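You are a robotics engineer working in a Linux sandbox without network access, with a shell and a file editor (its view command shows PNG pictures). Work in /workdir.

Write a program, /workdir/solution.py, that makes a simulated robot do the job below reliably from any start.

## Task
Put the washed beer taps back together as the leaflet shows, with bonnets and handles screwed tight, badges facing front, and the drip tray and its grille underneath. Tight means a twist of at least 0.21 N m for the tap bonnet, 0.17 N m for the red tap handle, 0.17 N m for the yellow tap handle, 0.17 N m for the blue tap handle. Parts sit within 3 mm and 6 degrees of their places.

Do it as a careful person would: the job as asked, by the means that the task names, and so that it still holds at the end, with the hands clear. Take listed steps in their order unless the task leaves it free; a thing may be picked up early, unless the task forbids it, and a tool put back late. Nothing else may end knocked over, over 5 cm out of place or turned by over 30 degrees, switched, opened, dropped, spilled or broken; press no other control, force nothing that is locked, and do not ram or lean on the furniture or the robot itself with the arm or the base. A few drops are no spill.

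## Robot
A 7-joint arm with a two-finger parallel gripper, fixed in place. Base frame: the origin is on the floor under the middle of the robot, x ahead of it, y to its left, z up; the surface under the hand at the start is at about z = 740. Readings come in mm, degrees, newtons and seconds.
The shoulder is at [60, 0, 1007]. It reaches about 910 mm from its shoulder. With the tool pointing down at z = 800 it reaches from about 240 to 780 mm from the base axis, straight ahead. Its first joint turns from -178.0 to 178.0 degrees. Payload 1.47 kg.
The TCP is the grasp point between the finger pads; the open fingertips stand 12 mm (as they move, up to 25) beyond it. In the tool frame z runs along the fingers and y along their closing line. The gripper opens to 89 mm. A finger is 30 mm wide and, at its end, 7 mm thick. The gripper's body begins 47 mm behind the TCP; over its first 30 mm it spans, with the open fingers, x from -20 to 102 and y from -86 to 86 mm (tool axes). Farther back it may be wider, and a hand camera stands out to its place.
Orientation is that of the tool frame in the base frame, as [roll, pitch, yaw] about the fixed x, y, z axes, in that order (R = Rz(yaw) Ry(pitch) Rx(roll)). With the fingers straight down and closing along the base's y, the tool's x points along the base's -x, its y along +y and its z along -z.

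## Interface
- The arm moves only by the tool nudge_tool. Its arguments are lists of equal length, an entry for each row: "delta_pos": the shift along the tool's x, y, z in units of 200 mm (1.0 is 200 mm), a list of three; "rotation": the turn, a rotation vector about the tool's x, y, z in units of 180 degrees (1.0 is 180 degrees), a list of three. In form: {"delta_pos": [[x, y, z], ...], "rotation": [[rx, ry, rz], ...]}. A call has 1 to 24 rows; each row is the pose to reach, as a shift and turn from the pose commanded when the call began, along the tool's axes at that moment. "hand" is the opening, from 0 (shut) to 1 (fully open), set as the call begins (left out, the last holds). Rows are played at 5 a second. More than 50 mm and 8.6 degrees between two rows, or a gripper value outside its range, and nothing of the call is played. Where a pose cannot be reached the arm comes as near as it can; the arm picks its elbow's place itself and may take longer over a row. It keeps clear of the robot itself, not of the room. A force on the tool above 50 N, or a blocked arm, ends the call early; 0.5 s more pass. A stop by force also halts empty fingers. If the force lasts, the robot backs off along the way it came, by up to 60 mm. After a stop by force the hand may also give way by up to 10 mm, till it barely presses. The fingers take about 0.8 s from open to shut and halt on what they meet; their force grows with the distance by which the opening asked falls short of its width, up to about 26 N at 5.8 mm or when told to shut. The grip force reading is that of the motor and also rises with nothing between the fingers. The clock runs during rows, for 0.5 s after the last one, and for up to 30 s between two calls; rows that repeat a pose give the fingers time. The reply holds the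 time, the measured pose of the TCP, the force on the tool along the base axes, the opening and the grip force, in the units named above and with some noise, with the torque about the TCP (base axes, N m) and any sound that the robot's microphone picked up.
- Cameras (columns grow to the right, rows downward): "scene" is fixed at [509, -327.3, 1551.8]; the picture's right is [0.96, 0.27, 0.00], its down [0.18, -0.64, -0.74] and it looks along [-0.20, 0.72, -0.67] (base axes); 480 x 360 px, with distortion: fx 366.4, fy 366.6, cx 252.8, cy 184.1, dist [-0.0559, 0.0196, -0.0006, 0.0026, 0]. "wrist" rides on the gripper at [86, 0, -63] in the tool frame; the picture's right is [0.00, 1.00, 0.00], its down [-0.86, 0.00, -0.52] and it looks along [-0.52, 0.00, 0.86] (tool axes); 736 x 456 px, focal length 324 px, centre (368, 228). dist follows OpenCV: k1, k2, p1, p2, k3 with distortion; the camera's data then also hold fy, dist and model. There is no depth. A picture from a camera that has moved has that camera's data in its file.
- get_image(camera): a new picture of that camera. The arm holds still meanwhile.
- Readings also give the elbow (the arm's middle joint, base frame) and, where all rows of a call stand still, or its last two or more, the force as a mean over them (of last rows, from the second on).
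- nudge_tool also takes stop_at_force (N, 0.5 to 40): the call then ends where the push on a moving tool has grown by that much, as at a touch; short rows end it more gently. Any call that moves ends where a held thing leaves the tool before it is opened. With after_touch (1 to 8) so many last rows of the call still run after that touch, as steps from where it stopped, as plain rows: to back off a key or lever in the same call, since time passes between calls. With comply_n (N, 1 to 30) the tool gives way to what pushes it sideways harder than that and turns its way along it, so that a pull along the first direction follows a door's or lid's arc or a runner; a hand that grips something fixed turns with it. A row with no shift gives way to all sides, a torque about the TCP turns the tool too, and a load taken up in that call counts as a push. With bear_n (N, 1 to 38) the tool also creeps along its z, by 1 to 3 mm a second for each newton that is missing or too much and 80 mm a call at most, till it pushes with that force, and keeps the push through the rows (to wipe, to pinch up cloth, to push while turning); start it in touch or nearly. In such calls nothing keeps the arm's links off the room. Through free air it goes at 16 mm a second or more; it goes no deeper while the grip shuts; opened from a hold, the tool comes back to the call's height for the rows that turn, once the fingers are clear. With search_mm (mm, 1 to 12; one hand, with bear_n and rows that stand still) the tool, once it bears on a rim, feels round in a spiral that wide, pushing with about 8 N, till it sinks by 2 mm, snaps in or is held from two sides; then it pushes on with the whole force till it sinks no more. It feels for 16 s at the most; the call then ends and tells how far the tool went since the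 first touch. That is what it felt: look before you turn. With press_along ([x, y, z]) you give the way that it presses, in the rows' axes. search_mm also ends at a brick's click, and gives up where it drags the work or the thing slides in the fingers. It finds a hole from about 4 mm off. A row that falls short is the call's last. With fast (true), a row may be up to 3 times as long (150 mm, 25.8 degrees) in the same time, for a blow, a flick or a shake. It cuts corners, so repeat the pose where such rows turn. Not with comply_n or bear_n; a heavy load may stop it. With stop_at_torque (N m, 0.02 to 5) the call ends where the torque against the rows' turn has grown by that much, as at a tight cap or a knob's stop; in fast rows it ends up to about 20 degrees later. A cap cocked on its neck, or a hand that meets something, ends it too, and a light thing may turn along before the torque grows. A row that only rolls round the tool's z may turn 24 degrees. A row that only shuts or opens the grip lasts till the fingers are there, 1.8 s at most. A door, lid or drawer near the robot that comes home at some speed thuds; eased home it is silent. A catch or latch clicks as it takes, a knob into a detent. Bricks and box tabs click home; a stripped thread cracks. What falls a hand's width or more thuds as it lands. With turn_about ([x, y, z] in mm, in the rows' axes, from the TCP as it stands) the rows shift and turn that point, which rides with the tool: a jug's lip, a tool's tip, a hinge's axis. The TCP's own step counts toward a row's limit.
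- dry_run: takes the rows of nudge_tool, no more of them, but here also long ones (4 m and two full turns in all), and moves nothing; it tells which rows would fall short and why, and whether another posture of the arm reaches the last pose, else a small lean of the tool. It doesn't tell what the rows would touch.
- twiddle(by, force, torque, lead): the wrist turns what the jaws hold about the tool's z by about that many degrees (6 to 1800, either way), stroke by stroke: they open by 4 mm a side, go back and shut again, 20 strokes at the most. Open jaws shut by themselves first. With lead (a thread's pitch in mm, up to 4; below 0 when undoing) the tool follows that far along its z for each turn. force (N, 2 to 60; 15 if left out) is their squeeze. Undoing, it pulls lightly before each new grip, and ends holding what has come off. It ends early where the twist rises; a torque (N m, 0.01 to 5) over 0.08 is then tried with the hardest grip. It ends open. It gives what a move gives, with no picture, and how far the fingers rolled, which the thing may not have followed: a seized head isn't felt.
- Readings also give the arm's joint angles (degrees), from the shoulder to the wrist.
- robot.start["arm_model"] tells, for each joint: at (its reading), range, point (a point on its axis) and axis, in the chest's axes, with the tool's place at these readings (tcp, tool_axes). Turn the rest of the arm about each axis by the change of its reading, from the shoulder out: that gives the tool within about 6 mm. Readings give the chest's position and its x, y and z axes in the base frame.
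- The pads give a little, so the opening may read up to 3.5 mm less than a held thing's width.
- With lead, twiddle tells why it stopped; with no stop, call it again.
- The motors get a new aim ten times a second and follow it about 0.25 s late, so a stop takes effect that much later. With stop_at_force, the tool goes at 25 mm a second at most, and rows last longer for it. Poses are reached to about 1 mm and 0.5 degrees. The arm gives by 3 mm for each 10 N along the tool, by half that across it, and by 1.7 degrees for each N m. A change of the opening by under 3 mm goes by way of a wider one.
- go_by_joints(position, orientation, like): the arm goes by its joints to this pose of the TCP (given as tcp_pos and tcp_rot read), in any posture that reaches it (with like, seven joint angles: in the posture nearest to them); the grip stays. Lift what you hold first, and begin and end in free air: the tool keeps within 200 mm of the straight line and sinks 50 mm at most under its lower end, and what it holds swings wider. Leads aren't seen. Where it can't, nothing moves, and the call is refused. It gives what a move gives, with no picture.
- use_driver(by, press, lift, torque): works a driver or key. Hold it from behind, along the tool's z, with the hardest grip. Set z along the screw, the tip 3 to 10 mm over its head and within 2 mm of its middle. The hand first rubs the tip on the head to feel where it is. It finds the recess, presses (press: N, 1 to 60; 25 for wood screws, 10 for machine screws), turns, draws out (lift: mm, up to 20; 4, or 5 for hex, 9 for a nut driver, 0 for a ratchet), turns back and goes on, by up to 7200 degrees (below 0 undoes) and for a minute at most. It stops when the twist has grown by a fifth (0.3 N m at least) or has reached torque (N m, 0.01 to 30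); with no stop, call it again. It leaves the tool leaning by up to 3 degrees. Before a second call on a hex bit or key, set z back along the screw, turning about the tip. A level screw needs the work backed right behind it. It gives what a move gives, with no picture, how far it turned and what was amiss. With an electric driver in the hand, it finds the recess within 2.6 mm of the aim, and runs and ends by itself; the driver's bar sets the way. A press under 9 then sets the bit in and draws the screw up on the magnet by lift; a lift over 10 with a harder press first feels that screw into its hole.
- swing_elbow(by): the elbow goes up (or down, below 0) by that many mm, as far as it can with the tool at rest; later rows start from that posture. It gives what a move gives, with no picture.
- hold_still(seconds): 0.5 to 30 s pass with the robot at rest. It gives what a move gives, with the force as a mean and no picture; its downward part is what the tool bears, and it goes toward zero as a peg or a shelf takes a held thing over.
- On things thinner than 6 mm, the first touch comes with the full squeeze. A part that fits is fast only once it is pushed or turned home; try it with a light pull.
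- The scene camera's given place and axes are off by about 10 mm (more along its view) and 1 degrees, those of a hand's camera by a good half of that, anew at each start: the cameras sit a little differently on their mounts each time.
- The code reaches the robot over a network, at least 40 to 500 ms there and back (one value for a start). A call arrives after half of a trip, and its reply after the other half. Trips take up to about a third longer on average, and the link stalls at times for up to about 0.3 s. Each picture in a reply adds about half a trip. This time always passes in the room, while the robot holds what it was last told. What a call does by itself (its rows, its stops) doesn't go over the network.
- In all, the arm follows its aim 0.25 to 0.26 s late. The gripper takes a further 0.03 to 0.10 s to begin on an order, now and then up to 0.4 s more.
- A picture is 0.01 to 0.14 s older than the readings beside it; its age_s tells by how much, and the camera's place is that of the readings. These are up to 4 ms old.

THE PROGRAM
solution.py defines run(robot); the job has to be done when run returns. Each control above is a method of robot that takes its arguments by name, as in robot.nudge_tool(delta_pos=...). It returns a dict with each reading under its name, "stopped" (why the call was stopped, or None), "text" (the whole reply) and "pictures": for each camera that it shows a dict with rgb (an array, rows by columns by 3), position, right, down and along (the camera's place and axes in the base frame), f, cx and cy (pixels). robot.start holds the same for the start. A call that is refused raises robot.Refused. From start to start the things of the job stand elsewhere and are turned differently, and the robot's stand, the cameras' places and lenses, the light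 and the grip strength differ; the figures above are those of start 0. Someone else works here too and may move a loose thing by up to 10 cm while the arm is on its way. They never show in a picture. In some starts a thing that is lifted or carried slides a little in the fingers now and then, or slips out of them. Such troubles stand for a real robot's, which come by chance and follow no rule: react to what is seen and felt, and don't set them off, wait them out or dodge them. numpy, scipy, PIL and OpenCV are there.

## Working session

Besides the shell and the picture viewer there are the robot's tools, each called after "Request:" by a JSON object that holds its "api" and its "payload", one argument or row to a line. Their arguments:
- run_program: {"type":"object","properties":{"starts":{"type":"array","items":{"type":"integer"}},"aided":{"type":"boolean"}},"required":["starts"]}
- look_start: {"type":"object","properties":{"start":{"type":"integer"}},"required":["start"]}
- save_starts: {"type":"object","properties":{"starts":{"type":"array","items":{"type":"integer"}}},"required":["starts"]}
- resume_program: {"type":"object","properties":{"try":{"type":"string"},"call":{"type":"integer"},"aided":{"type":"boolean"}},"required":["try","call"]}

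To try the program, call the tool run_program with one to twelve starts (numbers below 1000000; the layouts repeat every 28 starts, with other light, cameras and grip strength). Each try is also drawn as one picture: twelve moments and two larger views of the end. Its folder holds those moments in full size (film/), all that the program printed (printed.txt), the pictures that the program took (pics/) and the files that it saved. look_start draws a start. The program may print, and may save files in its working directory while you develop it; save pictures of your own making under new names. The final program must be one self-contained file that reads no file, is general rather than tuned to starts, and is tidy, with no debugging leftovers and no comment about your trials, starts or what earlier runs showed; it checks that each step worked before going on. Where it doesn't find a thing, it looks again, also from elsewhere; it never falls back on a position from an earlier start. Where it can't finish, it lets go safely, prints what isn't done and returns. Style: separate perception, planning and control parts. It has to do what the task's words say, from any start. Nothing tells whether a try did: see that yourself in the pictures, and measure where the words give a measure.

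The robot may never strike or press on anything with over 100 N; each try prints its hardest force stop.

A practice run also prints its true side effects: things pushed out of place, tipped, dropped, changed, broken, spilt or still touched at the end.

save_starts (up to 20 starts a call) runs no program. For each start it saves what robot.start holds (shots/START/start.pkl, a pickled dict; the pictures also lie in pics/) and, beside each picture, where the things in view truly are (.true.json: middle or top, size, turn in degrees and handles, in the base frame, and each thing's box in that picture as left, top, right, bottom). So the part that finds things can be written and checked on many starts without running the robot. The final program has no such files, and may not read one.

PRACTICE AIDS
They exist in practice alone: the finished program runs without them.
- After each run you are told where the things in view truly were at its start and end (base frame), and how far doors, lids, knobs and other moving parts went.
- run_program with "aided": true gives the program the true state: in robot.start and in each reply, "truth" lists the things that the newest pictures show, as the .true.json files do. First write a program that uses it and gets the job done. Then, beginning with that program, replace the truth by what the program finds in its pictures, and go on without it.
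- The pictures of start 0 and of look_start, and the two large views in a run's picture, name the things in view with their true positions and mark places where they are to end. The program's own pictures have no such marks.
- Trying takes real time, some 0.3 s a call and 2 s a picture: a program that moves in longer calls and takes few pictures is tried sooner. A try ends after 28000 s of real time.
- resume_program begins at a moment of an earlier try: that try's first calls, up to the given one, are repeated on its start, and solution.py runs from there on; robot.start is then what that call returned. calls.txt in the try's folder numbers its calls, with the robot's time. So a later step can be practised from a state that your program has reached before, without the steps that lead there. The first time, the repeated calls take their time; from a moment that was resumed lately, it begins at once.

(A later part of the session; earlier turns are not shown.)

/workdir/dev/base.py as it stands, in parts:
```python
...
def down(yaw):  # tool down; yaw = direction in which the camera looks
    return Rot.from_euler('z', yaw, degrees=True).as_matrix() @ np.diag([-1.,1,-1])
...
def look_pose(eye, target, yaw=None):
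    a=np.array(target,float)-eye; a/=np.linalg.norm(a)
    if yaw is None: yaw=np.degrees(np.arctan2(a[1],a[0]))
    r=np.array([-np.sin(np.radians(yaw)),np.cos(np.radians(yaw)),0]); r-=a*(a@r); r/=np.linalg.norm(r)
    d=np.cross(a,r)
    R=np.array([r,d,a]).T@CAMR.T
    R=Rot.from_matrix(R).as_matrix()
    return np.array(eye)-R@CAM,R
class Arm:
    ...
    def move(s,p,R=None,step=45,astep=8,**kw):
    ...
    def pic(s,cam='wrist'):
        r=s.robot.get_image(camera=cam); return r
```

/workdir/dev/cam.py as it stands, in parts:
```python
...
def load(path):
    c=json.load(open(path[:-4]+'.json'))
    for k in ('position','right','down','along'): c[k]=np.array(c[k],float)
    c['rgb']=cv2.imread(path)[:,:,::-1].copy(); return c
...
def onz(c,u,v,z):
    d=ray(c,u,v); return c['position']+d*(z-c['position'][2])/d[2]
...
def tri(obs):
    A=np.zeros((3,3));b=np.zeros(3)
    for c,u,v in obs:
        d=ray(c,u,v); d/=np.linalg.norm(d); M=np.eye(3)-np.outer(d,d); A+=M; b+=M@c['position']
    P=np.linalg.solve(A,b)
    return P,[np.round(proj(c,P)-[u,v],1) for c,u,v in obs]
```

View /workdir/v/a.png

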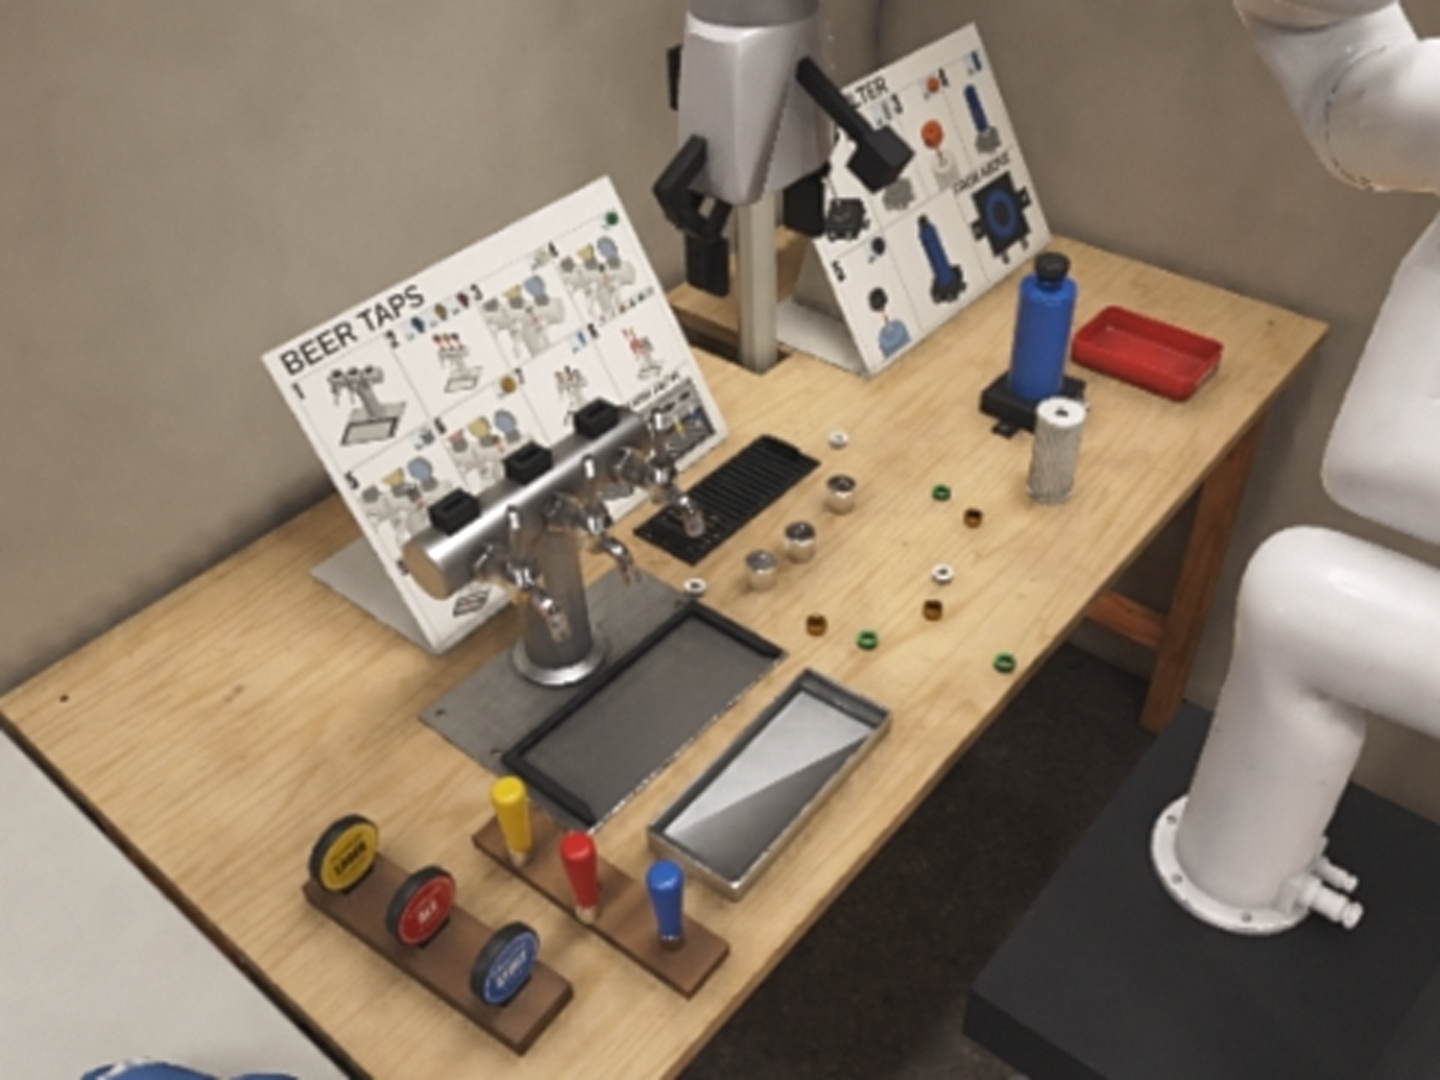

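View /workdir/v/b.png

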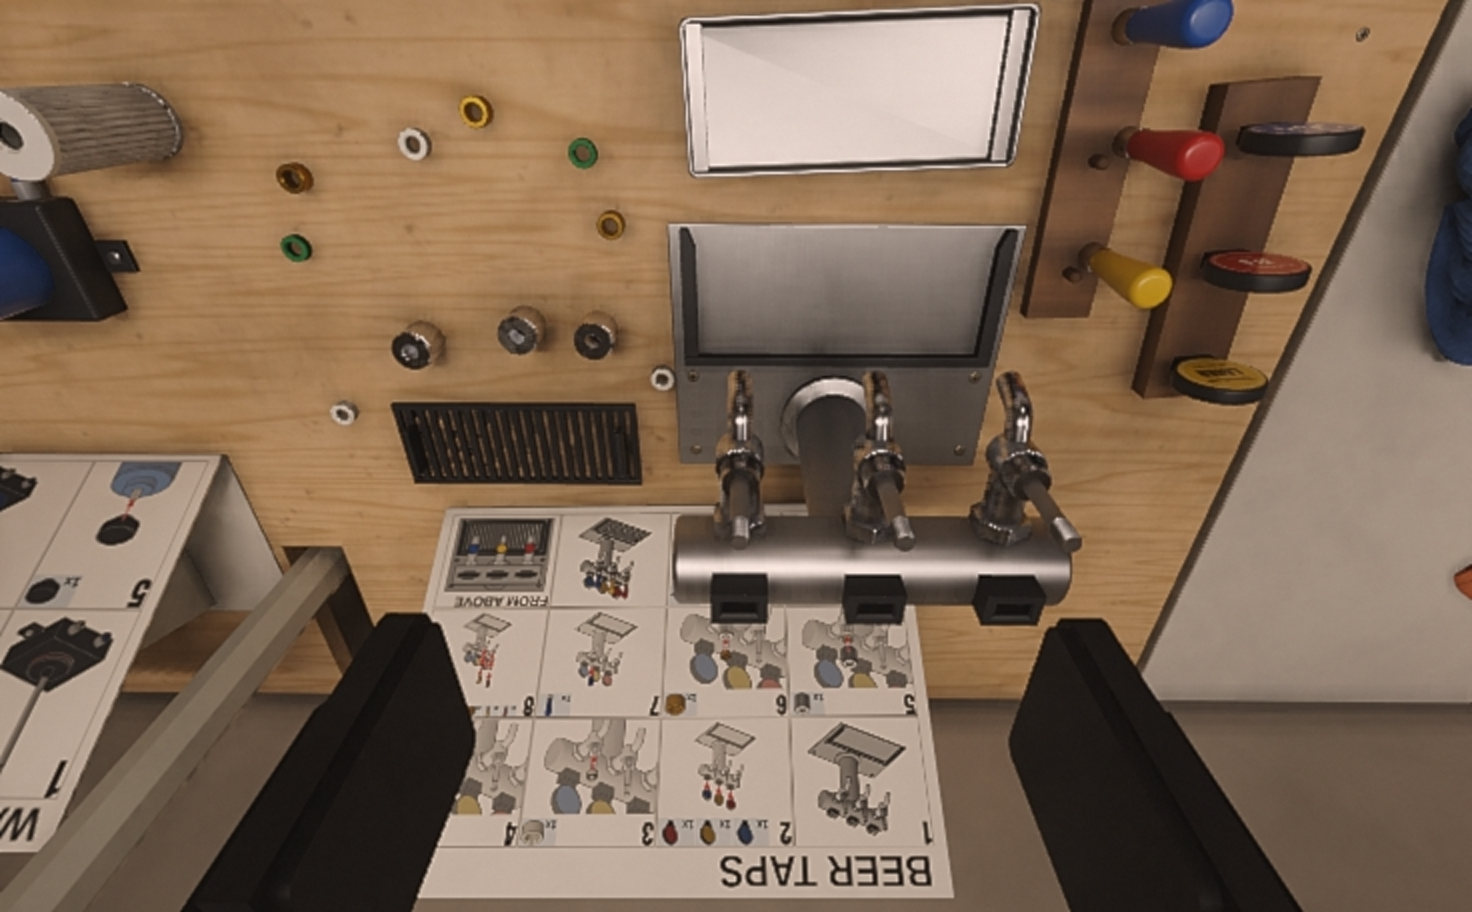

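```bash
cd /workdir; python3 -c "
import sys; sys.path.insert(0,'dev')
from cam import *
np.set_printoptions(precision=1,suppress=True)
s=load('shots/4/pics/000_scene.png'); w=load('shots/4/pics/000_wrist.png')
def T(n,a,b): print(n,*tri([(s,a[0]/3-.33,a[1]/3-.33),(w,b[0]/2-.25,b[1]/2-.25)]))
T('leaf TL',(263,358),(953,897)); T('leaf BR',(728,435),(446,508))
print(onz(s,440/3,655/3,740))
T('studL',(514,510),(1073,543));T('studM',(589,460),(904,543));T('studR',(658,413),(739,543))
T('sockL',(455,503),(1012,607));T('sockR',(598,410),(738,607))
T('plate',(418,716),(975,464)); T('plate',(788,655),(668,224))
T('filter top',(1058,408),(8,132))
for u,v in [(668,224),(1025,226),(975,464),(680,463)]: print(onz(w,u/2,v/2,744))
"
```

```text
leaf TL [ 833.7  238.2 1010.2] [array([-1.3, -4.1]), array([ 0.4, -8.8])]
leaf BR [ 707.8 -182.5  742.3] [array([-2.2, -1.4]), array([-1.4, -4.2])]
[685.6 229.9 740. ]
studL [ 537.   240.2 1004.4] [array([-2.9, -3.3]), array([ -1.9, -10.1])]
studM [ 538.7  165.4 1002.3] [array([-2.8, -3.1]), array([ -1.6, -10. ])]
studR [ 539.2   90.8 1002.1] [array([-2.7, -2.8]), array([-1.4, -9.7])]
sockL [606.2 239.6 974. ] [array([-2.3, -3.1]), array([-1.1, -7.9])]
sockR [604.5  91.2 976. ] [array([-2.1, -2.8]), array([-0.5, -7.9])]
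plate [647.6 294.9 755.5] [array([-3.3, -2.9]), array([-1.3, -6.3])]
plate [453.9  36.2 741.1] [array([-3.2, -0.7]), array([-3.1, -5.4])]
filter top [ 391.6 -317.4  837.9] [array([-1. ,  0.8]), array([-5. , -1.4])]
[461.3  41.  744. ]
[462.6 302.6 744. ]
[668.  305.2 744. ]
[667.1  40.6 744. ]
```

```bash
cd /workdir; cat dev/base.py > solution.py; cat >> solution.py <<'EOF'
def run(robot):
    a=Arm(robot)
    print(robot.start.get('truth'))
    a.move([450,0,1200],down(0)); print(a.r['text']); print(a.r.keys(), a.r['pictures'].keys())
    r=a.pic(); print(r['text'], r.keys())
    for eye,t,y in [([660,130,1100],[810,130,960],0),([660,-80,1060],[810,-80,960],0),([600,-90,960],[765,-90,870],0),([560,-100,890],[725,-100,790],0),([590,-60,920],[740,80,820],35),([600,-80,1100],[765,-80,900],0),([680,130,1080],[770,130,880],0)]:
        p,R=look_pose(np.array(eye,float),t,y)
        a.move(p,R); print(p,a.r['text']); a.pic()
    a.move([450,0,1200],down(0))
EOF
```

```text
(no output)
```

Request:
{"api": "run_program", "payload": {
  "starts": [4],
  "aided": true
}}

```text
start 4: the program ran to its end; ended at 20 s after 17 calls; force stops 0; side effects: none; picture: runs/005_start4/film.png
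truly, at the start (base frame, mm): ball washer middle [586.0, 25.0, 745.0], turned -134.0 degrees; seal ring middle [483.0, -241.0, 744.0], turned -79.0 degrees; brass collar middle [393.0, -87.0, 746.0], turned -58.0 degrees; red badge middle [484.0, 431.0, 785.0], turned -85.0 degrees; ball washer middle [620.0, -247.0, 745.0], turned 50.0 degrees; seal ring middle [307.0, -71.0, 744.0], turned 168.0 degrees; brass collar middle [466.0, -5.0, 746.0], turned -122.0 degrees; yellow badge middle [564.0, 438.0, 785.0], turned -85.0 degrees; ball washer middle [413.0, -134.0, 745.0], turned 43.0 degrees; seal ring middle [419.0, -20.0, 744.0], turned 40.0 degrees; brass collar middle [435.0, -223.0, 746.0], turned -151.0 degrees; blue badge middle [405.0, 425.0, 785.0], turned -85.0 degrees; drip tray middle [383.0, 160.0, 752.0], turned -88.0 degrees; drip grille middle [652.0, -103.0, 751.0], turned -90.0 degrees; tap bonnet middle [546.0, -23.0, 755.0], turned 55.0 degrees; red tap handle middle [410.0, 344.0, 796.0], turned 147.0 degrees
truly, at the end (base frame, mm): ball washer middle [586.0, 25.0, 745.0], turned -134.0 degrees; seal ring middle [483.0, -241.0, 744.0], turned -79.0 degrees; brass collar middle [393.0, -87.0, 746.0], turned -58.0 degrees; red badge middle [484.0, 431.0, 785.0], turned -85.0 degrees; ball washer middle [620.0, -247.0, 745.0], turned 50.0 degrees; seal ring middle [307.0, -71.0, 744.0], turned 168.0 degrees; brass collar middle [466.0, -5.0, 746.0], turned -122.0 degrees; yellow badge middle [564.0, 438.0, 785.0], turned -85.0 degrees; ball washer middle [413.0, -134.0, 745.0], turned 43.0 degrees; seal ring middle [419.0, -20.0, 744.0], turned 40.0 degrees; brass collar middle [435.0, -223.0, 746.0], turned -151.0 degrees; blue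 badge middle [405.0, 425.0, 785.0], turned -85.0 degrees; drip tray middle [383.0, 160.0, 752.0], turned -88.0 degrees; drip grille middle [652.0, -103.0, 751.0], turned -90.0 degrees; tap bonnet middle [546.0, -23.0, 755.0], turned 55.0 degrees; red tap handle middle [410.0, 344.0, 796.0], turned 147.0 degrees
5]
tcp_rot: [-179.9, 30.5, 179.8]
force: [-0.3, 0.2, 0.6]
ft_torque: [-0.01, 0.02, 0.03]
opening: 88.6
grasp_force: 0.1
joint angles: [111.6, -44.4, -107.3, 103.6, -61.2, 40.1, -151.6]
elbow: [187.4, -180.8, 1203.7]
joints allow a turn about the tool's z of: [360.0, -30.0]
chest position: [-0.0, -0.1, 1007.0]
chest axes: [[1.0, 0.0, 0.0], [0.0, 1.0, 0.0], [0.0, 0.0, 1.0]]
[ 665.4152909  -100.          874.10608782] time_s: 10.2
tcp_pos: [664.3, -99.2, 873.6]
tcp_rot: [179.9, 27.9, -179.9]
force: [-0.1, -0.3, -0.3]
ft_torque: [0.0, 0.0, -0.01]
opening: 88.6
grasp_force: 0.0
joint angles: [108.1, -44.7, -112.5, 113.5, -67.0, 32.6, -147.7]
elbow: [174.3, -194.1, 1201.9]
joints allow a turn about the tool's z of: [360.0, -30.0]
chest position: [-0.0, -0.1, 1007.0]
chest axes: [[1.0, 0.0, 0.0], [0.0, 1.0, 0.0], [0.0, 0.0, 1.0]]
[669.50465714  10.74305737 913.72072233] time_s: 12.8
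tcp_pos: [668.3, -15.6, 902.2]
tcp_rot: [176.7, 31.2, -149.9]
force: [-0.1, -0.2, -0.3]
ft_torque: [0.01, 0.01, -0.02]
opening: 88.6
grasp_force: 0.0
joint angles: [106.4, -88.4, -81.5, 109.1, -85.4, 66.1, -175.1]
elbow: [192.6, -269.2, 1021.6]
out of reach, approached as far as the arm can: row 5 (row 5: joint 7 at its end (1 is at the shoulder); short by 8.0 mm and 3.0 degrees)
joints allow a turn about the tool's z of: [360.0, 0.0]
chest position: [-0.0, -0.1, 1007.0]
chest axes: [[1.0, 0.0, 0.0], [0.0, 1.0, 0.0], [0.0, 0.0, 1.0]]
[ 694.27355673  -80.         1050.22554368] time_s: 14.6
tcp_pos: [695.0, -81.0, 1050.8]
tcp_rot: [179.7, 8.4, -179.8]
force: [0.2, -0.8, 0.1]
ft_torque: [0.06, 0.02, 0.0]
opening: 88.6
grasp_force: 0.1
joint angles: [131.2, -62.4, -81.9, 64.6, -70.2, 100.2, -159.4]
elbow: [268.0, -159.9, 1149.6]
joints allow a turn about the tool's z of: [350.0, -10.0]
chest position: [-0.0, -0.2, 1007.0]
chest axes: [[1.0, 0.0, -0.0001], [0.0, 1.0, 0.0001], [0.0001, -0.0001, 1.0]]
[ 757.80462623  130.         1007.12037228] time_s: 16.1
tcp_pos: [726.8, 31.6, 1028.4]
tcp_rot: [179.9, 0.6, 179.9]
force: [0.3, -1.0, 0.2]
ft_torque: [0.0, -0.02, -0.01]
opening: 88.6
grasp_force: 0.1
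joint angles: [173.4, -64.4, -98.0, 17.9, -74.3, 111.3, -167.5]
elbow: [333.8, 20.3, 1127.5]
out of reach, approached as far as the arm can: row 3 (row 3: joint 1 at its end (1 is at the shoulder); short by 17.0 mm and 1.0 degrees)
joints allow a turn about the tool's z of: [340.0, -10.0]
chest position: [-0.0, 0.0, 1007.0]
chest axes: [[1.0, 0.0002, 0.0], [-0.0002, 1.0, 0.0], [0.0, 0.0, 1.0]]
```

```bash
cd /workdir; ls -R runs/005_start4; head -c 5000 runs/005_start4/printed.txt; cat runs/005_start4/calls.txt | cut -c1-200; python3 -c "
import cv2,glob
for i,f in enumerate(sorted(glob.glob('runs/005_start4/pics/*wrist.png'))):
    cv2.imwrite(f'v/l{i}.png',cv2.resize(cv2.imread(f)[::-1,::-1],None,fx=2,fy=2,interpolation=cv2.INTER_CUBIC))
"
```

```text
runs/005_start4:
calls.txt
film
film.png
pics
printed.txt
solution.py

runs/005_start4/film:
00_0s.png
01_0s.png
02_7s.png
03_7s.png
04_7s.png
05_13s.png
06_13s.png
07_20s.png
08_20s.png
09_20s.png
10_20s.png
11_20s.png

runs/005_start4/pics:
000_scene.json
000_scene.png
000_wrist.json
000_wrist.png
002_wrist.json
002_wrist.png
004_wrist.json
004_wrist.png
007_wrist.json
007_wrist.png
009_wrist.json
009_wrist.png
011_wrist.json
011_wrist.png
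014_wrist.json
014_wrist.png
016_wrist.json
016_wrist.png
018_wrist.json
018_wrist.png
[{'name': 'ball washer', 'centre': [586.0, 25.0, 745.0], 'size': [19.0, 18.0, 10.0], 'yaw': -134.0, 'tilt': 0, 'foot_top_z': [740.0, 750.0]}, {'name': 'seal ring', 'centre': [483.0, -241.0, 744.0], 'size': [19.0, 18.0, 8.0], 'yaw': -79.0, 'tilt': 0, 'foot_top_z': [740.0, 748.0]}, {'name': 'brass collar', 'centre': [393.0, -87.0, 746.0], 'size': [19.0, 18.0, 12.0], 'yaw': -58.0, 'tilt': 0, 'foot_top_z': [740.0, 752.0]}, {'name': 'red badge', 'centre': [484.0, 431.0, 785.0], 'size': [58.0, 12.0, 78.0], 'yaw': -85.0, 'tilt': 0, 'foot_top_z': [746.0, 824.0]}, {'name': 'ball washer', 'centre': [620.0, -247.0, 745.0], 'size': [19.0, 18.0, 10.0], 'yaw': 50.0, 'tilt': 0, 'foot_top_z': [740.0, 750.0]}, {'name': 'seal ring', 'centre': [307.0, -71.0, 744.0], 'size': [19.0, 18.0, 8.0], 'yaw': 168.0, 'tilt': 0, 'foot_top_z': [740.0, 748.0]}, {'name': 'brass collar', 'centre': [466.0, -5.0, 746.0], 'size': [19.0, 18.0, 12.0], 'yaw': -122.0, 'tilt': 0, 'foot_top_z': [740.0, 752.0]}, {'name': 'yellow badge', 'centre': [564.0, 438.0, 785.0], 'size': [58.0, 12.0, 78.0], 'yaw': -85.0, 'tilt': 0, 'foot_top_z': [746.0, 824.0]}, {'name': 'ball washer', 'centre': [413.0, -134.0, 745.0], 'size': [19.0, 18.0, 10.0], 'yaw': 43.0, 'tilt': 0, 'foot_top_z': [740.0, 750.0]}, {'name': 'seal ring', 'centre': [419.0, -20.0, 744.0], 'size': [19.0, 18.0, 8.0], 'yaw': 40.0, 'tilt': 0, 'foot_top_z': [740.0, 748.0]}, {'name': 'brass collar', 'centre': [435.0, -223.0, 746.0], 'size': [19.0, 18.0, 12.0], 'yaw': -151.0, 'tilt': 0, 'foot_top_z': [740.0, 752.0]}, {'name': 'blue badge', 'centre': [405.0, 425.0, 785.0], 'size': [58.0, 12.0, 78.0], 'yaw': -85.0, 'tilt': 0, 'foot_top_z': [746.0, 824.0]}, {'name': 'drip tray', 'centre':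 [383.0, 160.0, 752.0], 'size': [216.0, 90.0, 24.0], 'yaw': -88.0, 'tilt': 0, 'foot_top_z': [740.0, 764.0]}, {'name': 'drip grille', 'centre': [652.0, -103.0, 751.0], 'size': [207.0, 81.0, 22.0], 'yaw': -90.0, 'tilt': 0, 'foot_top_z': [740.0, 762.0]}, {'name': 'tap bonnet', 'centre': [546.0, -23.0, 755.0], 'size': [30.0, 30.0, 30.0], 'yaw': 55.0, 'tilt': 0, 'foot_top_z': [740.0, 769.0]}, {'name': 'red tap handle', 'centre': [410.0, 344.0, 796.0], 'size': [25.0, 25.0, 84.0], 'yaw': 147.0, 'tilt': 0, 'foot_top_z': [754.0, 838.0]}]
time_s: 2.0
tcp_pos: [448.0, 0.8, 1200.5]
tcp_rot: [-180.0, 0.0, -180.0]
force: [-0.4, -0.8, 0.3]
ft_torque: [0.0, 0.0, 0.01]
opening: 88.6
grasp_force: 0.1
joint angles: [87.2, -33.3, -54.9, 88.7, -28.4, 109.5, -152.9]
elbow: [97.2, -137.2, 1268.9]
joints allow a turn about the tool's z of: [350.0, -50.0]
chest position: [-0.0, -0.1, 1007.0]
chest axes: [[1.0, 0.0, 0.0], [0.0, 1.0, 0.0], [0.0, 0.0, 1.0]]
dict_keys(['stopped', 'text', 'time_s', 'tcp_pos', 'tcp_rot', 'force', 'ft_torque', 'opening', 'grasp_force', 'joint angles', 'elbow', "joints allow a turn about the tool's z of", 'chest position', 'chest axes', 'truth', 'pictures']) dict_keys([])
taken dict_keys(['stopped', 'text', 'taken', 'truth', 'pictures'])
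[ 759.93303127  130.         1062.87333491] time_s: 4.7
tcp_pos: [760.3, 128.3, 1059.6]
tcp_rot: [-179.9, 15.6, 180.0]
force: [0.3, 0.4, -1.0]
ft_torque: [-0.01, -0.01, 0.04]
opening: 88.6
grasp_force: 0.0
joint angles: [167.7, -53.2, -115.8, 44.3, -54.4, 86.8, -153.0]
elbow: [314.1, -7.4, 1163.0]
joints allow a turn about the tool's z of: [330.0, -20.0]
chest position: [0.1, -0.1, 1007.0]
chest axes: [[1.0, 0.0001, 0.0], [-0.0001, 1.0, 0.0], [0.0, 0.0, 1.0]]
[ 764.63179012  -80.         1039.57480734] time_s: 6.7
tcp_pos: [767.0, -78.8, 1043.4]
tcp_rot: [179.8, 25.1, -179.9]
force: [0.4, -0.8, -0.4]
ft_torque: [0.02, 0.01, 0.05]
opening: 88.6
grasp_force: 0.1
joint angles: [131.4, -49.0, -108.2, 71.4, -52.9, 65.0, -162.8]
elbow: [253.7, -138.6, 1188.3]
joints allow a turn about the tool's z of: [360.0, -10.0]
chest position: [-0.0, -0.2, 1007.0]
chest axes: [[1.0, -0.0002, 0.0], [0.0002, 1.0, 0.0], [0.0, 0.0, 1.0]]
[706.02930576 -90.         948.91910116] time_s: 8.8
tcp_pos: [706.9, -89.8, 949.5]
tcp_rot: [-179.9, 30.5, 179.8]
force: [-0.3, 0.2, 0.6]
ft_torque: [-0.01, 0.02, 0.03]
opening: 88.6
grasp_force: 0.1
joint angles: [111.6, -44.4, -107.3, 103.6, -61.2, 40.1, -151.6]
elbow: [187.4, -180.8, 1203.7]
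joints allow a turn about the tool's z of: [360.0, -30.0]
chest position: [-0.0, -0.1, 1007.0]
chest axes: [[1.0, 0.0, 0.0], [0.0, 1.0, 0.0], [0.0, 0.0, 1.0]]
[ 665.4152909  -100.          874.10608782] time_s: 10.2
tcp_pos: [664.3, -99.2, 873.6]
tcp_rot: [179.9, 27.9, -179.9]
force: [-0.1, -0.3, -0.3]
ft_torque: [0.0, 0.0, -0.01]
opening: 88.6
grasp_force: 0.0
joint angles: [108.1, -44.7, -112.5, 113.5, -67.0, 32.6, -147.7]
elbow: [174.3, -194.1, 1201.9]
joints allow a turn about the tool's z of: [360.0, -30.0]
chest position: [-0.0, -0.1, 1007.0]
chest axes: [[1.0, 0.0, 0.0], [0.0, 1.0, 0.0], [0.0, 0.0, 1.0]]
[669.50465714  10.74305737 913.72072233] time_s: 12.8
tcp_pos: [668.3, -15.6, 902.2]
tcp_rot: [176.7, 31.2, -149.9]
force: [-0.1, -0.2, -0.3]
ft_torque: [0.01, 0.01, -0.02]
open1 2.0 s nudge_tool
2 2.1 s get_image
3 4.7 s nudge_tool
4 4.8 s get_image
5 6.7 s nudge_tool
6 6.8 s get_image
7 8.8 s nudge_tool
8 8.9 s get_image
9 10.2 s nudge_tool
10 10.3 s get_image
11 12.8 s nudge_tool
12 12.9 s get_image
13 14.6 s nudge_tool
14 14.7 s get_image
15 16.1 s nudge_tool
16 16.2 s get_image
17 19.6 s nudge_tool
```

View /workdir/runs/005_start4/film.png

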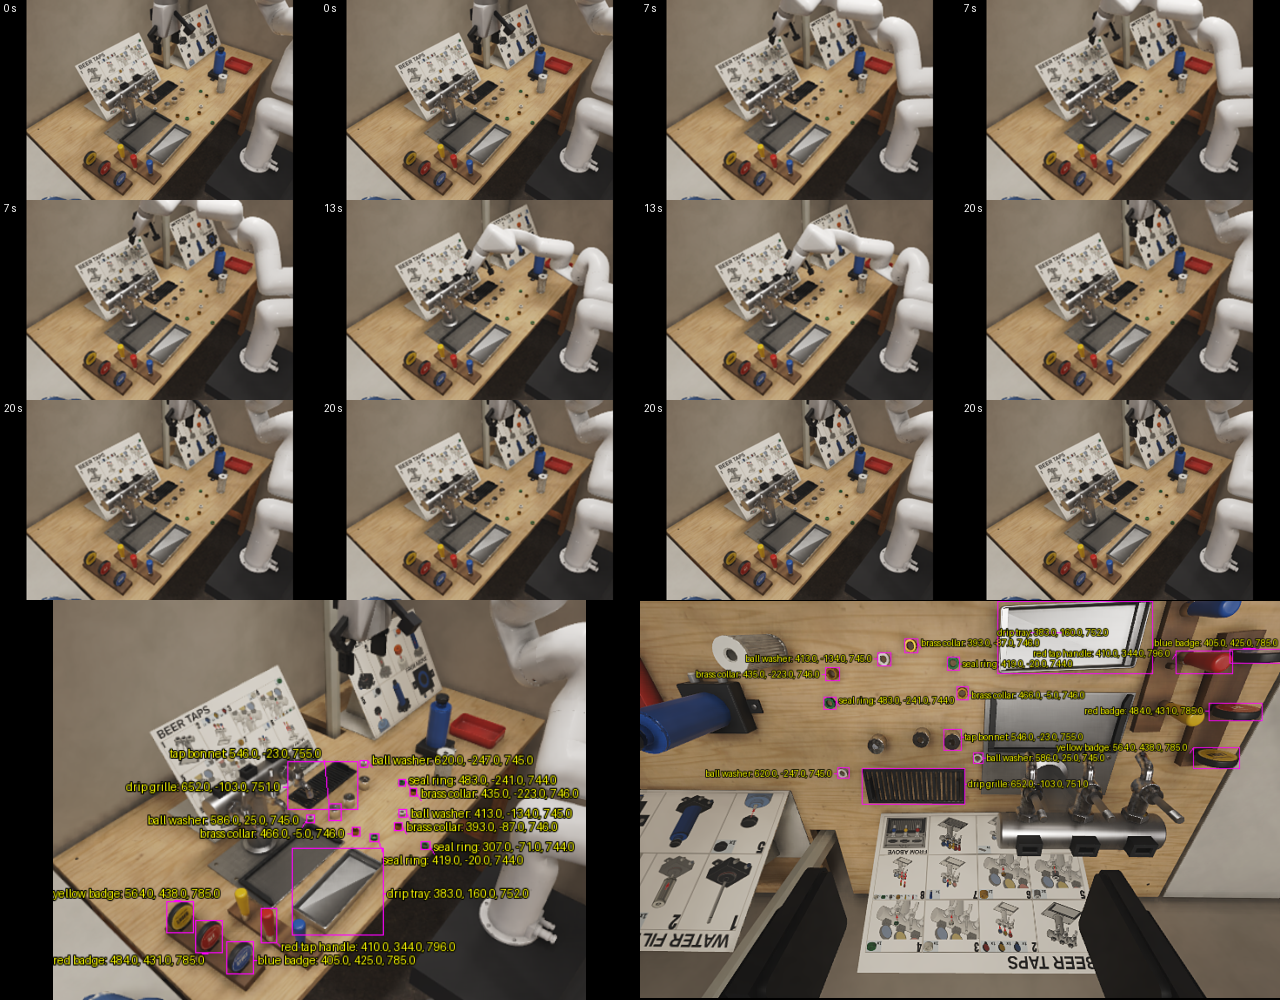

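View /workdir/v/l2.png

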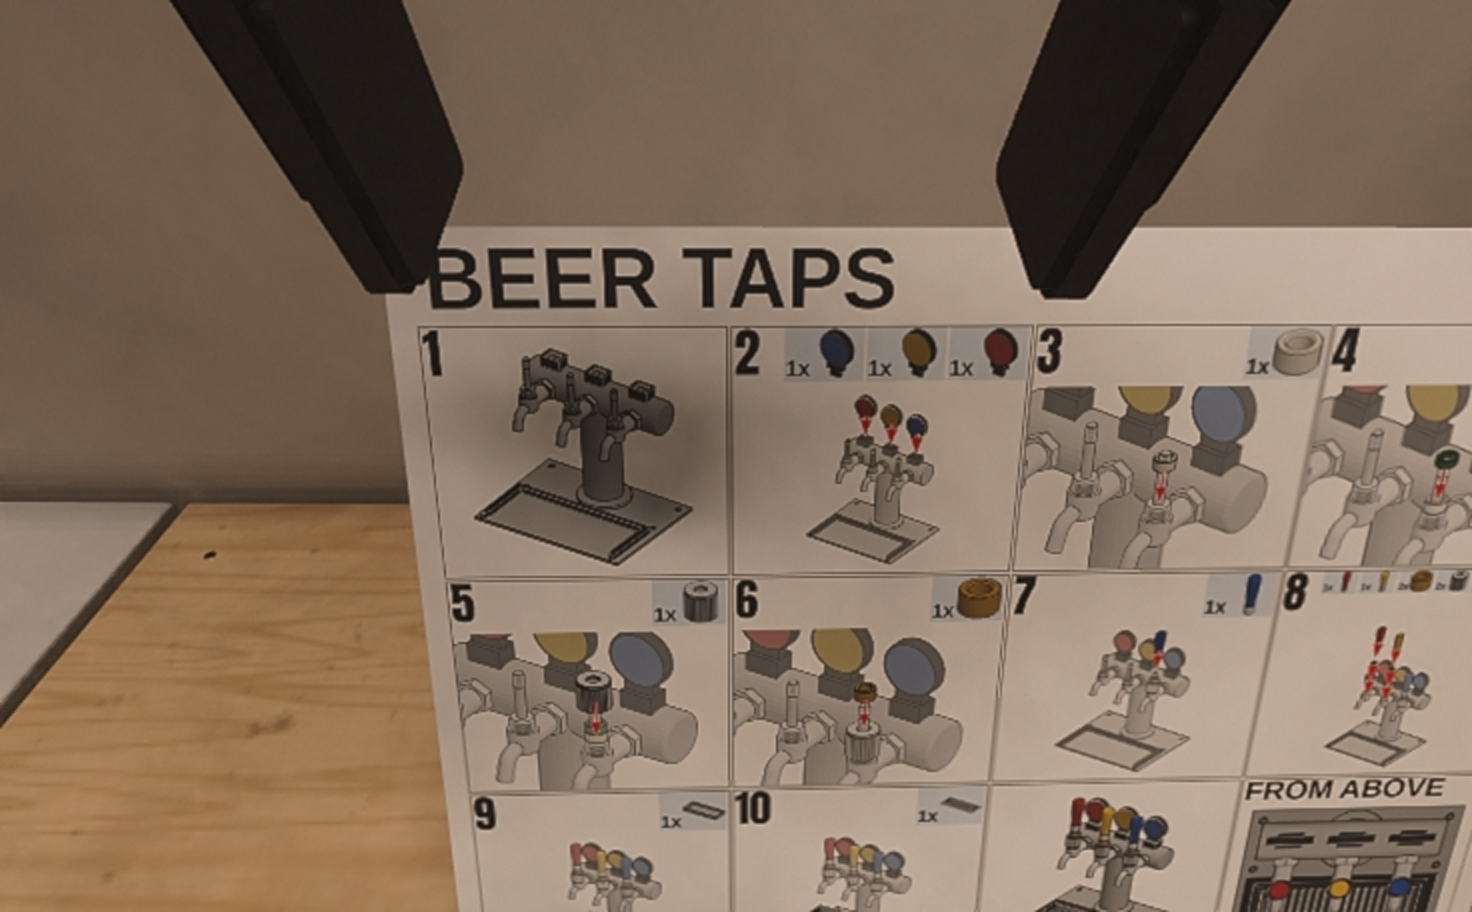

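View /workdir/v/l4.png

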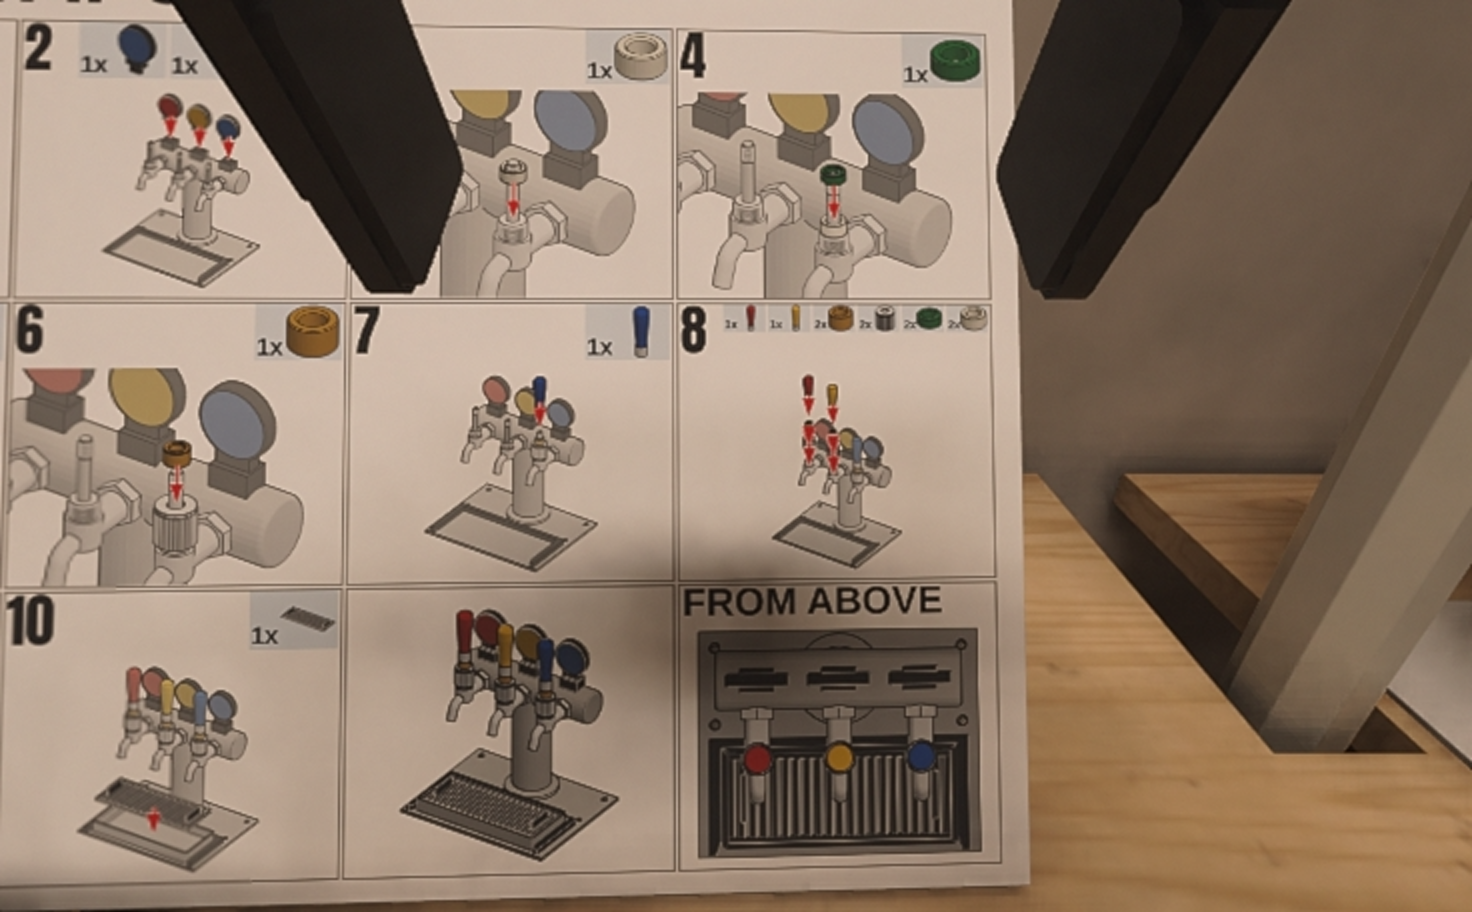

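View /workdir/v/l5.png

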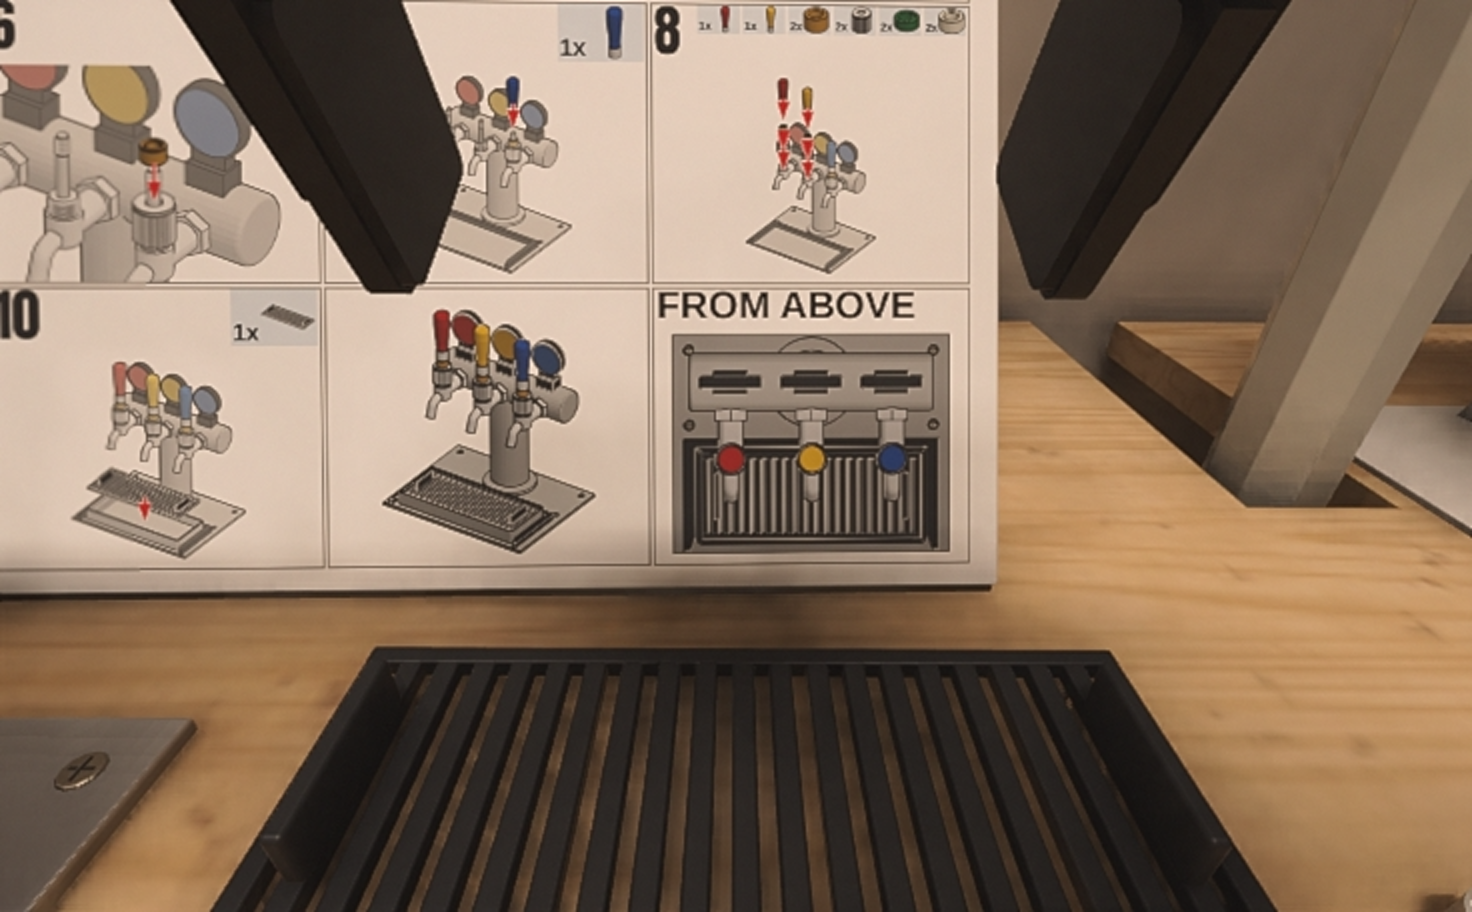

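View /workdir/v/l6.png

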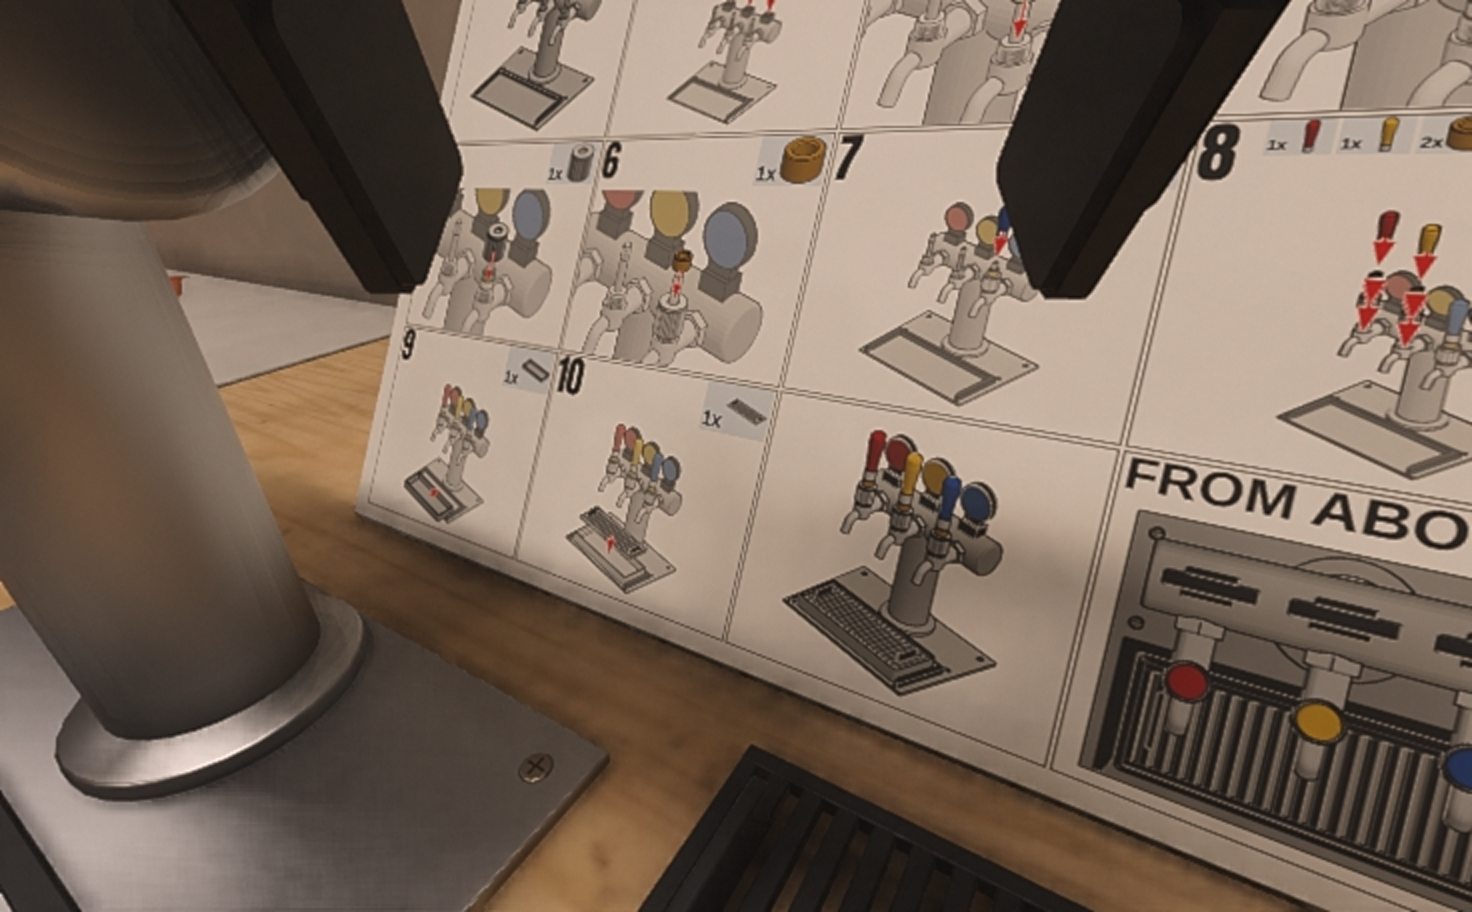

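```bash
cd /workdir
python3 -c "
import cv2,numpy as np
ims=[cv2.imread(f'shots/{i}/pics/000_scene.png') for i in range(9,28)]
ims=[cv2.resize(i,(384,288),interpolation=cv2.INTER_AREA) for i in ims]+[np.zeros((288,384,3),np.uint8)]
cv2.imwrite('v/s1.png',np.vstack([np.hstack(ims[4*j:4*j+4]) for j in range(5)]))
import pickle,json
for i in range(28):
    s=pickle.load(open(f'shots/{i}/start.pkl','rb')); w=s['pictures']['wrist']
    t=json.load(open(f'shots/{i}/pics/000_scene.true.json'))['things']
    print(i,s['joint angles'],w['f'],w['cx'],w['cy'],'dist' in w,s['arm_model']['point'][0],sorted(set(x['foot_top_z'][0] for x in t)), set(x['tilt'] for x in t))
"
```

```text
0 [61.3, 2.6, 0.1, 86.7, 0.0, 90.7, -118.5] 324.0 368.0 228.0 False [60.0, 0.0, 0.0] [740.0, 746.0, 754.0] {0}
1 [45.6, -10.4, 1.4, 102.8, 0.3, 87.6, -133.0] 324.0 368.0 228.0 False [60.0, 0.0, 0.0] [740.0, 746.0, 754.0] {0}
2 [56.0, -24.4, -15.8, 112.4, -6.5, 91.1, -138.5] 324.0 368.0 228.0 False [60.0, 0.0, 0.0] [740.0, 746.0, 754.0] {0}
3 [-83.5, -40.6, 40.9, 106.6, 26.2, 104.8, 137.0] 324.0 368.0 228.0 False [60.0, 0.0, 0.0] [740.0, 746.0, 754.0] {0}
4 [92.6, -29.2, -55.1, 94.1, -24.2, 102.5, -144.3] 324.0 368.0 228.0 False [60.0, 0.0, 0.0] [740.0, 746.0, 754.0] {0}
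5 [-101.5, -44.6, 43.4, 93.3, 33.1, 117.9, 129.4] 324.0 368.0 228.0 False [60.0, 0.0, 0.0] [740.0, 746.0, 754.0] {0}
6 [40.6, -4.3, -2.5, 78.2, -0.2, 106.1, -142.0] 324.0 368.0 228.0 False [60.0, 0.0, 0.0] [740.0, 746.0, 754.0] {0}
7 [-82.3, -46.1, 42.8, 115.9, 29.8, 100.0, 136.1] 324.0 368.0 228.0 False [60.0, 0.0, 0.0] [740.0, 746.0, 754.0] {0}
8 [63.8, -40.3, -22.0, 110.2, -14.7, 107.4, -137.8] 324.0 368.0 228.0 False [60.0, 0.0, 0.0] [740.0, 746.0, 754.0] {0}
9 [-36.9, -24.9, 2.1, 101.5, 0.9, 103.4, 145.3] 324.0 368.0 228.0 False [60.0, 0.0, 0.0] [740.0, 746.0, 754.0] {0}
10 [38.5, -1.8, 0.6, 90.7, 0.0, 91.1, -140.9] 324.0 368.0 228.0 False [60.0, 0.0, 0.0] [740.0, 746.0, 754.0] {0}
11 [-89.9, -12.4, -0.3, 104.6, -0.1, 87.8, 89.7] 324.0 368.0 228.0 False [60.0, 0.0, 0.0] [740.0, 746.0, 754.0] {0}
12 [78.4, -27.6, -50.5, 99.2, -21.2, 98.5, -152.0] 324.0 368.0 228.0 False [60.0, 0.0, 0.0] [740.0, 746.0, 754.0] {0}
13 [90.2, -33.4, -41.6, 91.6, -23.3, 112.8, -135.9] 324.0 368.0 228.0 False [60.0, 0.0, 0.0] [740.0, 746.0, 754.0] {0}
14 [-29.6, -17.5, -12.1, 90.8, -3.8, 106.3, 137.8] 324.0 368.0 228.0 False [60.0, 0.0, 0.0] [740.0, 746.0, 754.0] {0}
15 [74.4, -9.9, 2.7, 88.4, 0.4, 101.5, -102.9] 324.0 368.0 228.0 False [60.0, 0.0, 0.0] [740.0, 746.0, 754.0] {0}
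16 [41.7, -8.0, 0.9, 90.7, 0.1, 97.3, -137.3] 324.0 368.0 228.0 False [60.0, 0.0, 0.0] [740.0, 746.0, 754.0] {0}
17 [61.9, -3.8, 1.2, 83.8, 0.1, 100.0, -116.9] 324.0 368.0 228.0 False [60.0, 0.0, 0.0] [740.0, 746.0, 754.0] {0}
18 [-0.3, -4.7, -40.2, 79.0, -3.2, 104.5, 138.8] 324.0 368.0 228.0 False [60.0, 0.0, 0.0] [740.0, 746.0, 754.0] {0}
19 [75.3, 2.4, 1.1, 84.3, 0.0, 93.4, -103.6] 324.0 368.0 228.0 False [60.0, 0.0, 0.0] [740.0, 746.0, 754.0] {0}
20 [-81.5, -45.1, 42.3, 111.8, 29.3, 103.0, 138.4] 324.0 368.0 228.0 False [60.0, 0.0, 0.0] [740.0, 746.0, 754.0] {0}
21 [-61.0, -18.7, -1.6, 94.9, -0.5, 103.8, 117.4] 324.0 368.0 228.0 False [60.0, 0.0, 0.0] [740.0, 746.0, 754.0] {0}
22 [-36.1, -19.9, 2.8, 112.2, 1.0, 87.7, 146.4] 324.0 368.0 228.0 False [60.0, 0.0, 0.0] [740.0, 746.0, 754.0] {0}
23 [-35.0, -25.8, -4.2, 108.4, -1.8, 97.4, 141.0] 324.0 368.0 228.0 False [60.0, 0.0, 0.0] [740.0, 746.0, 754.0] {0}
24 [99.9, -10.1, 0.3, 89.1, 0.0, 101.0, -79.8] 324.0 368.0 228.0 False [60.0, 0.0, 0.0] [740.0, 746.0, 754.0] {0}
25 [73.0, -11.3, 0.6, 97.3, 0.1, 94.0, -106.4] 324.0 368.0 228.0 False [60.0, 0.0, 0.0] [740.0, 746.0, 754.0] {0}
26 [102.6, -50.0, -59.6, 94.0, -44.6, 110.0, -143.7] 324.0 368.0 228.0 False [60.0, 0.0, 0.0] [740.0, 746.0, 754.0] {0}
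27 [-62.0, -15.1, -0.9, 90.0, -0.2, 105.1, 117.0] 324.0 368.0 228.0 False [60.0, 0.0, 0.0] [740.0, 746.0, 754.0] {0}
```

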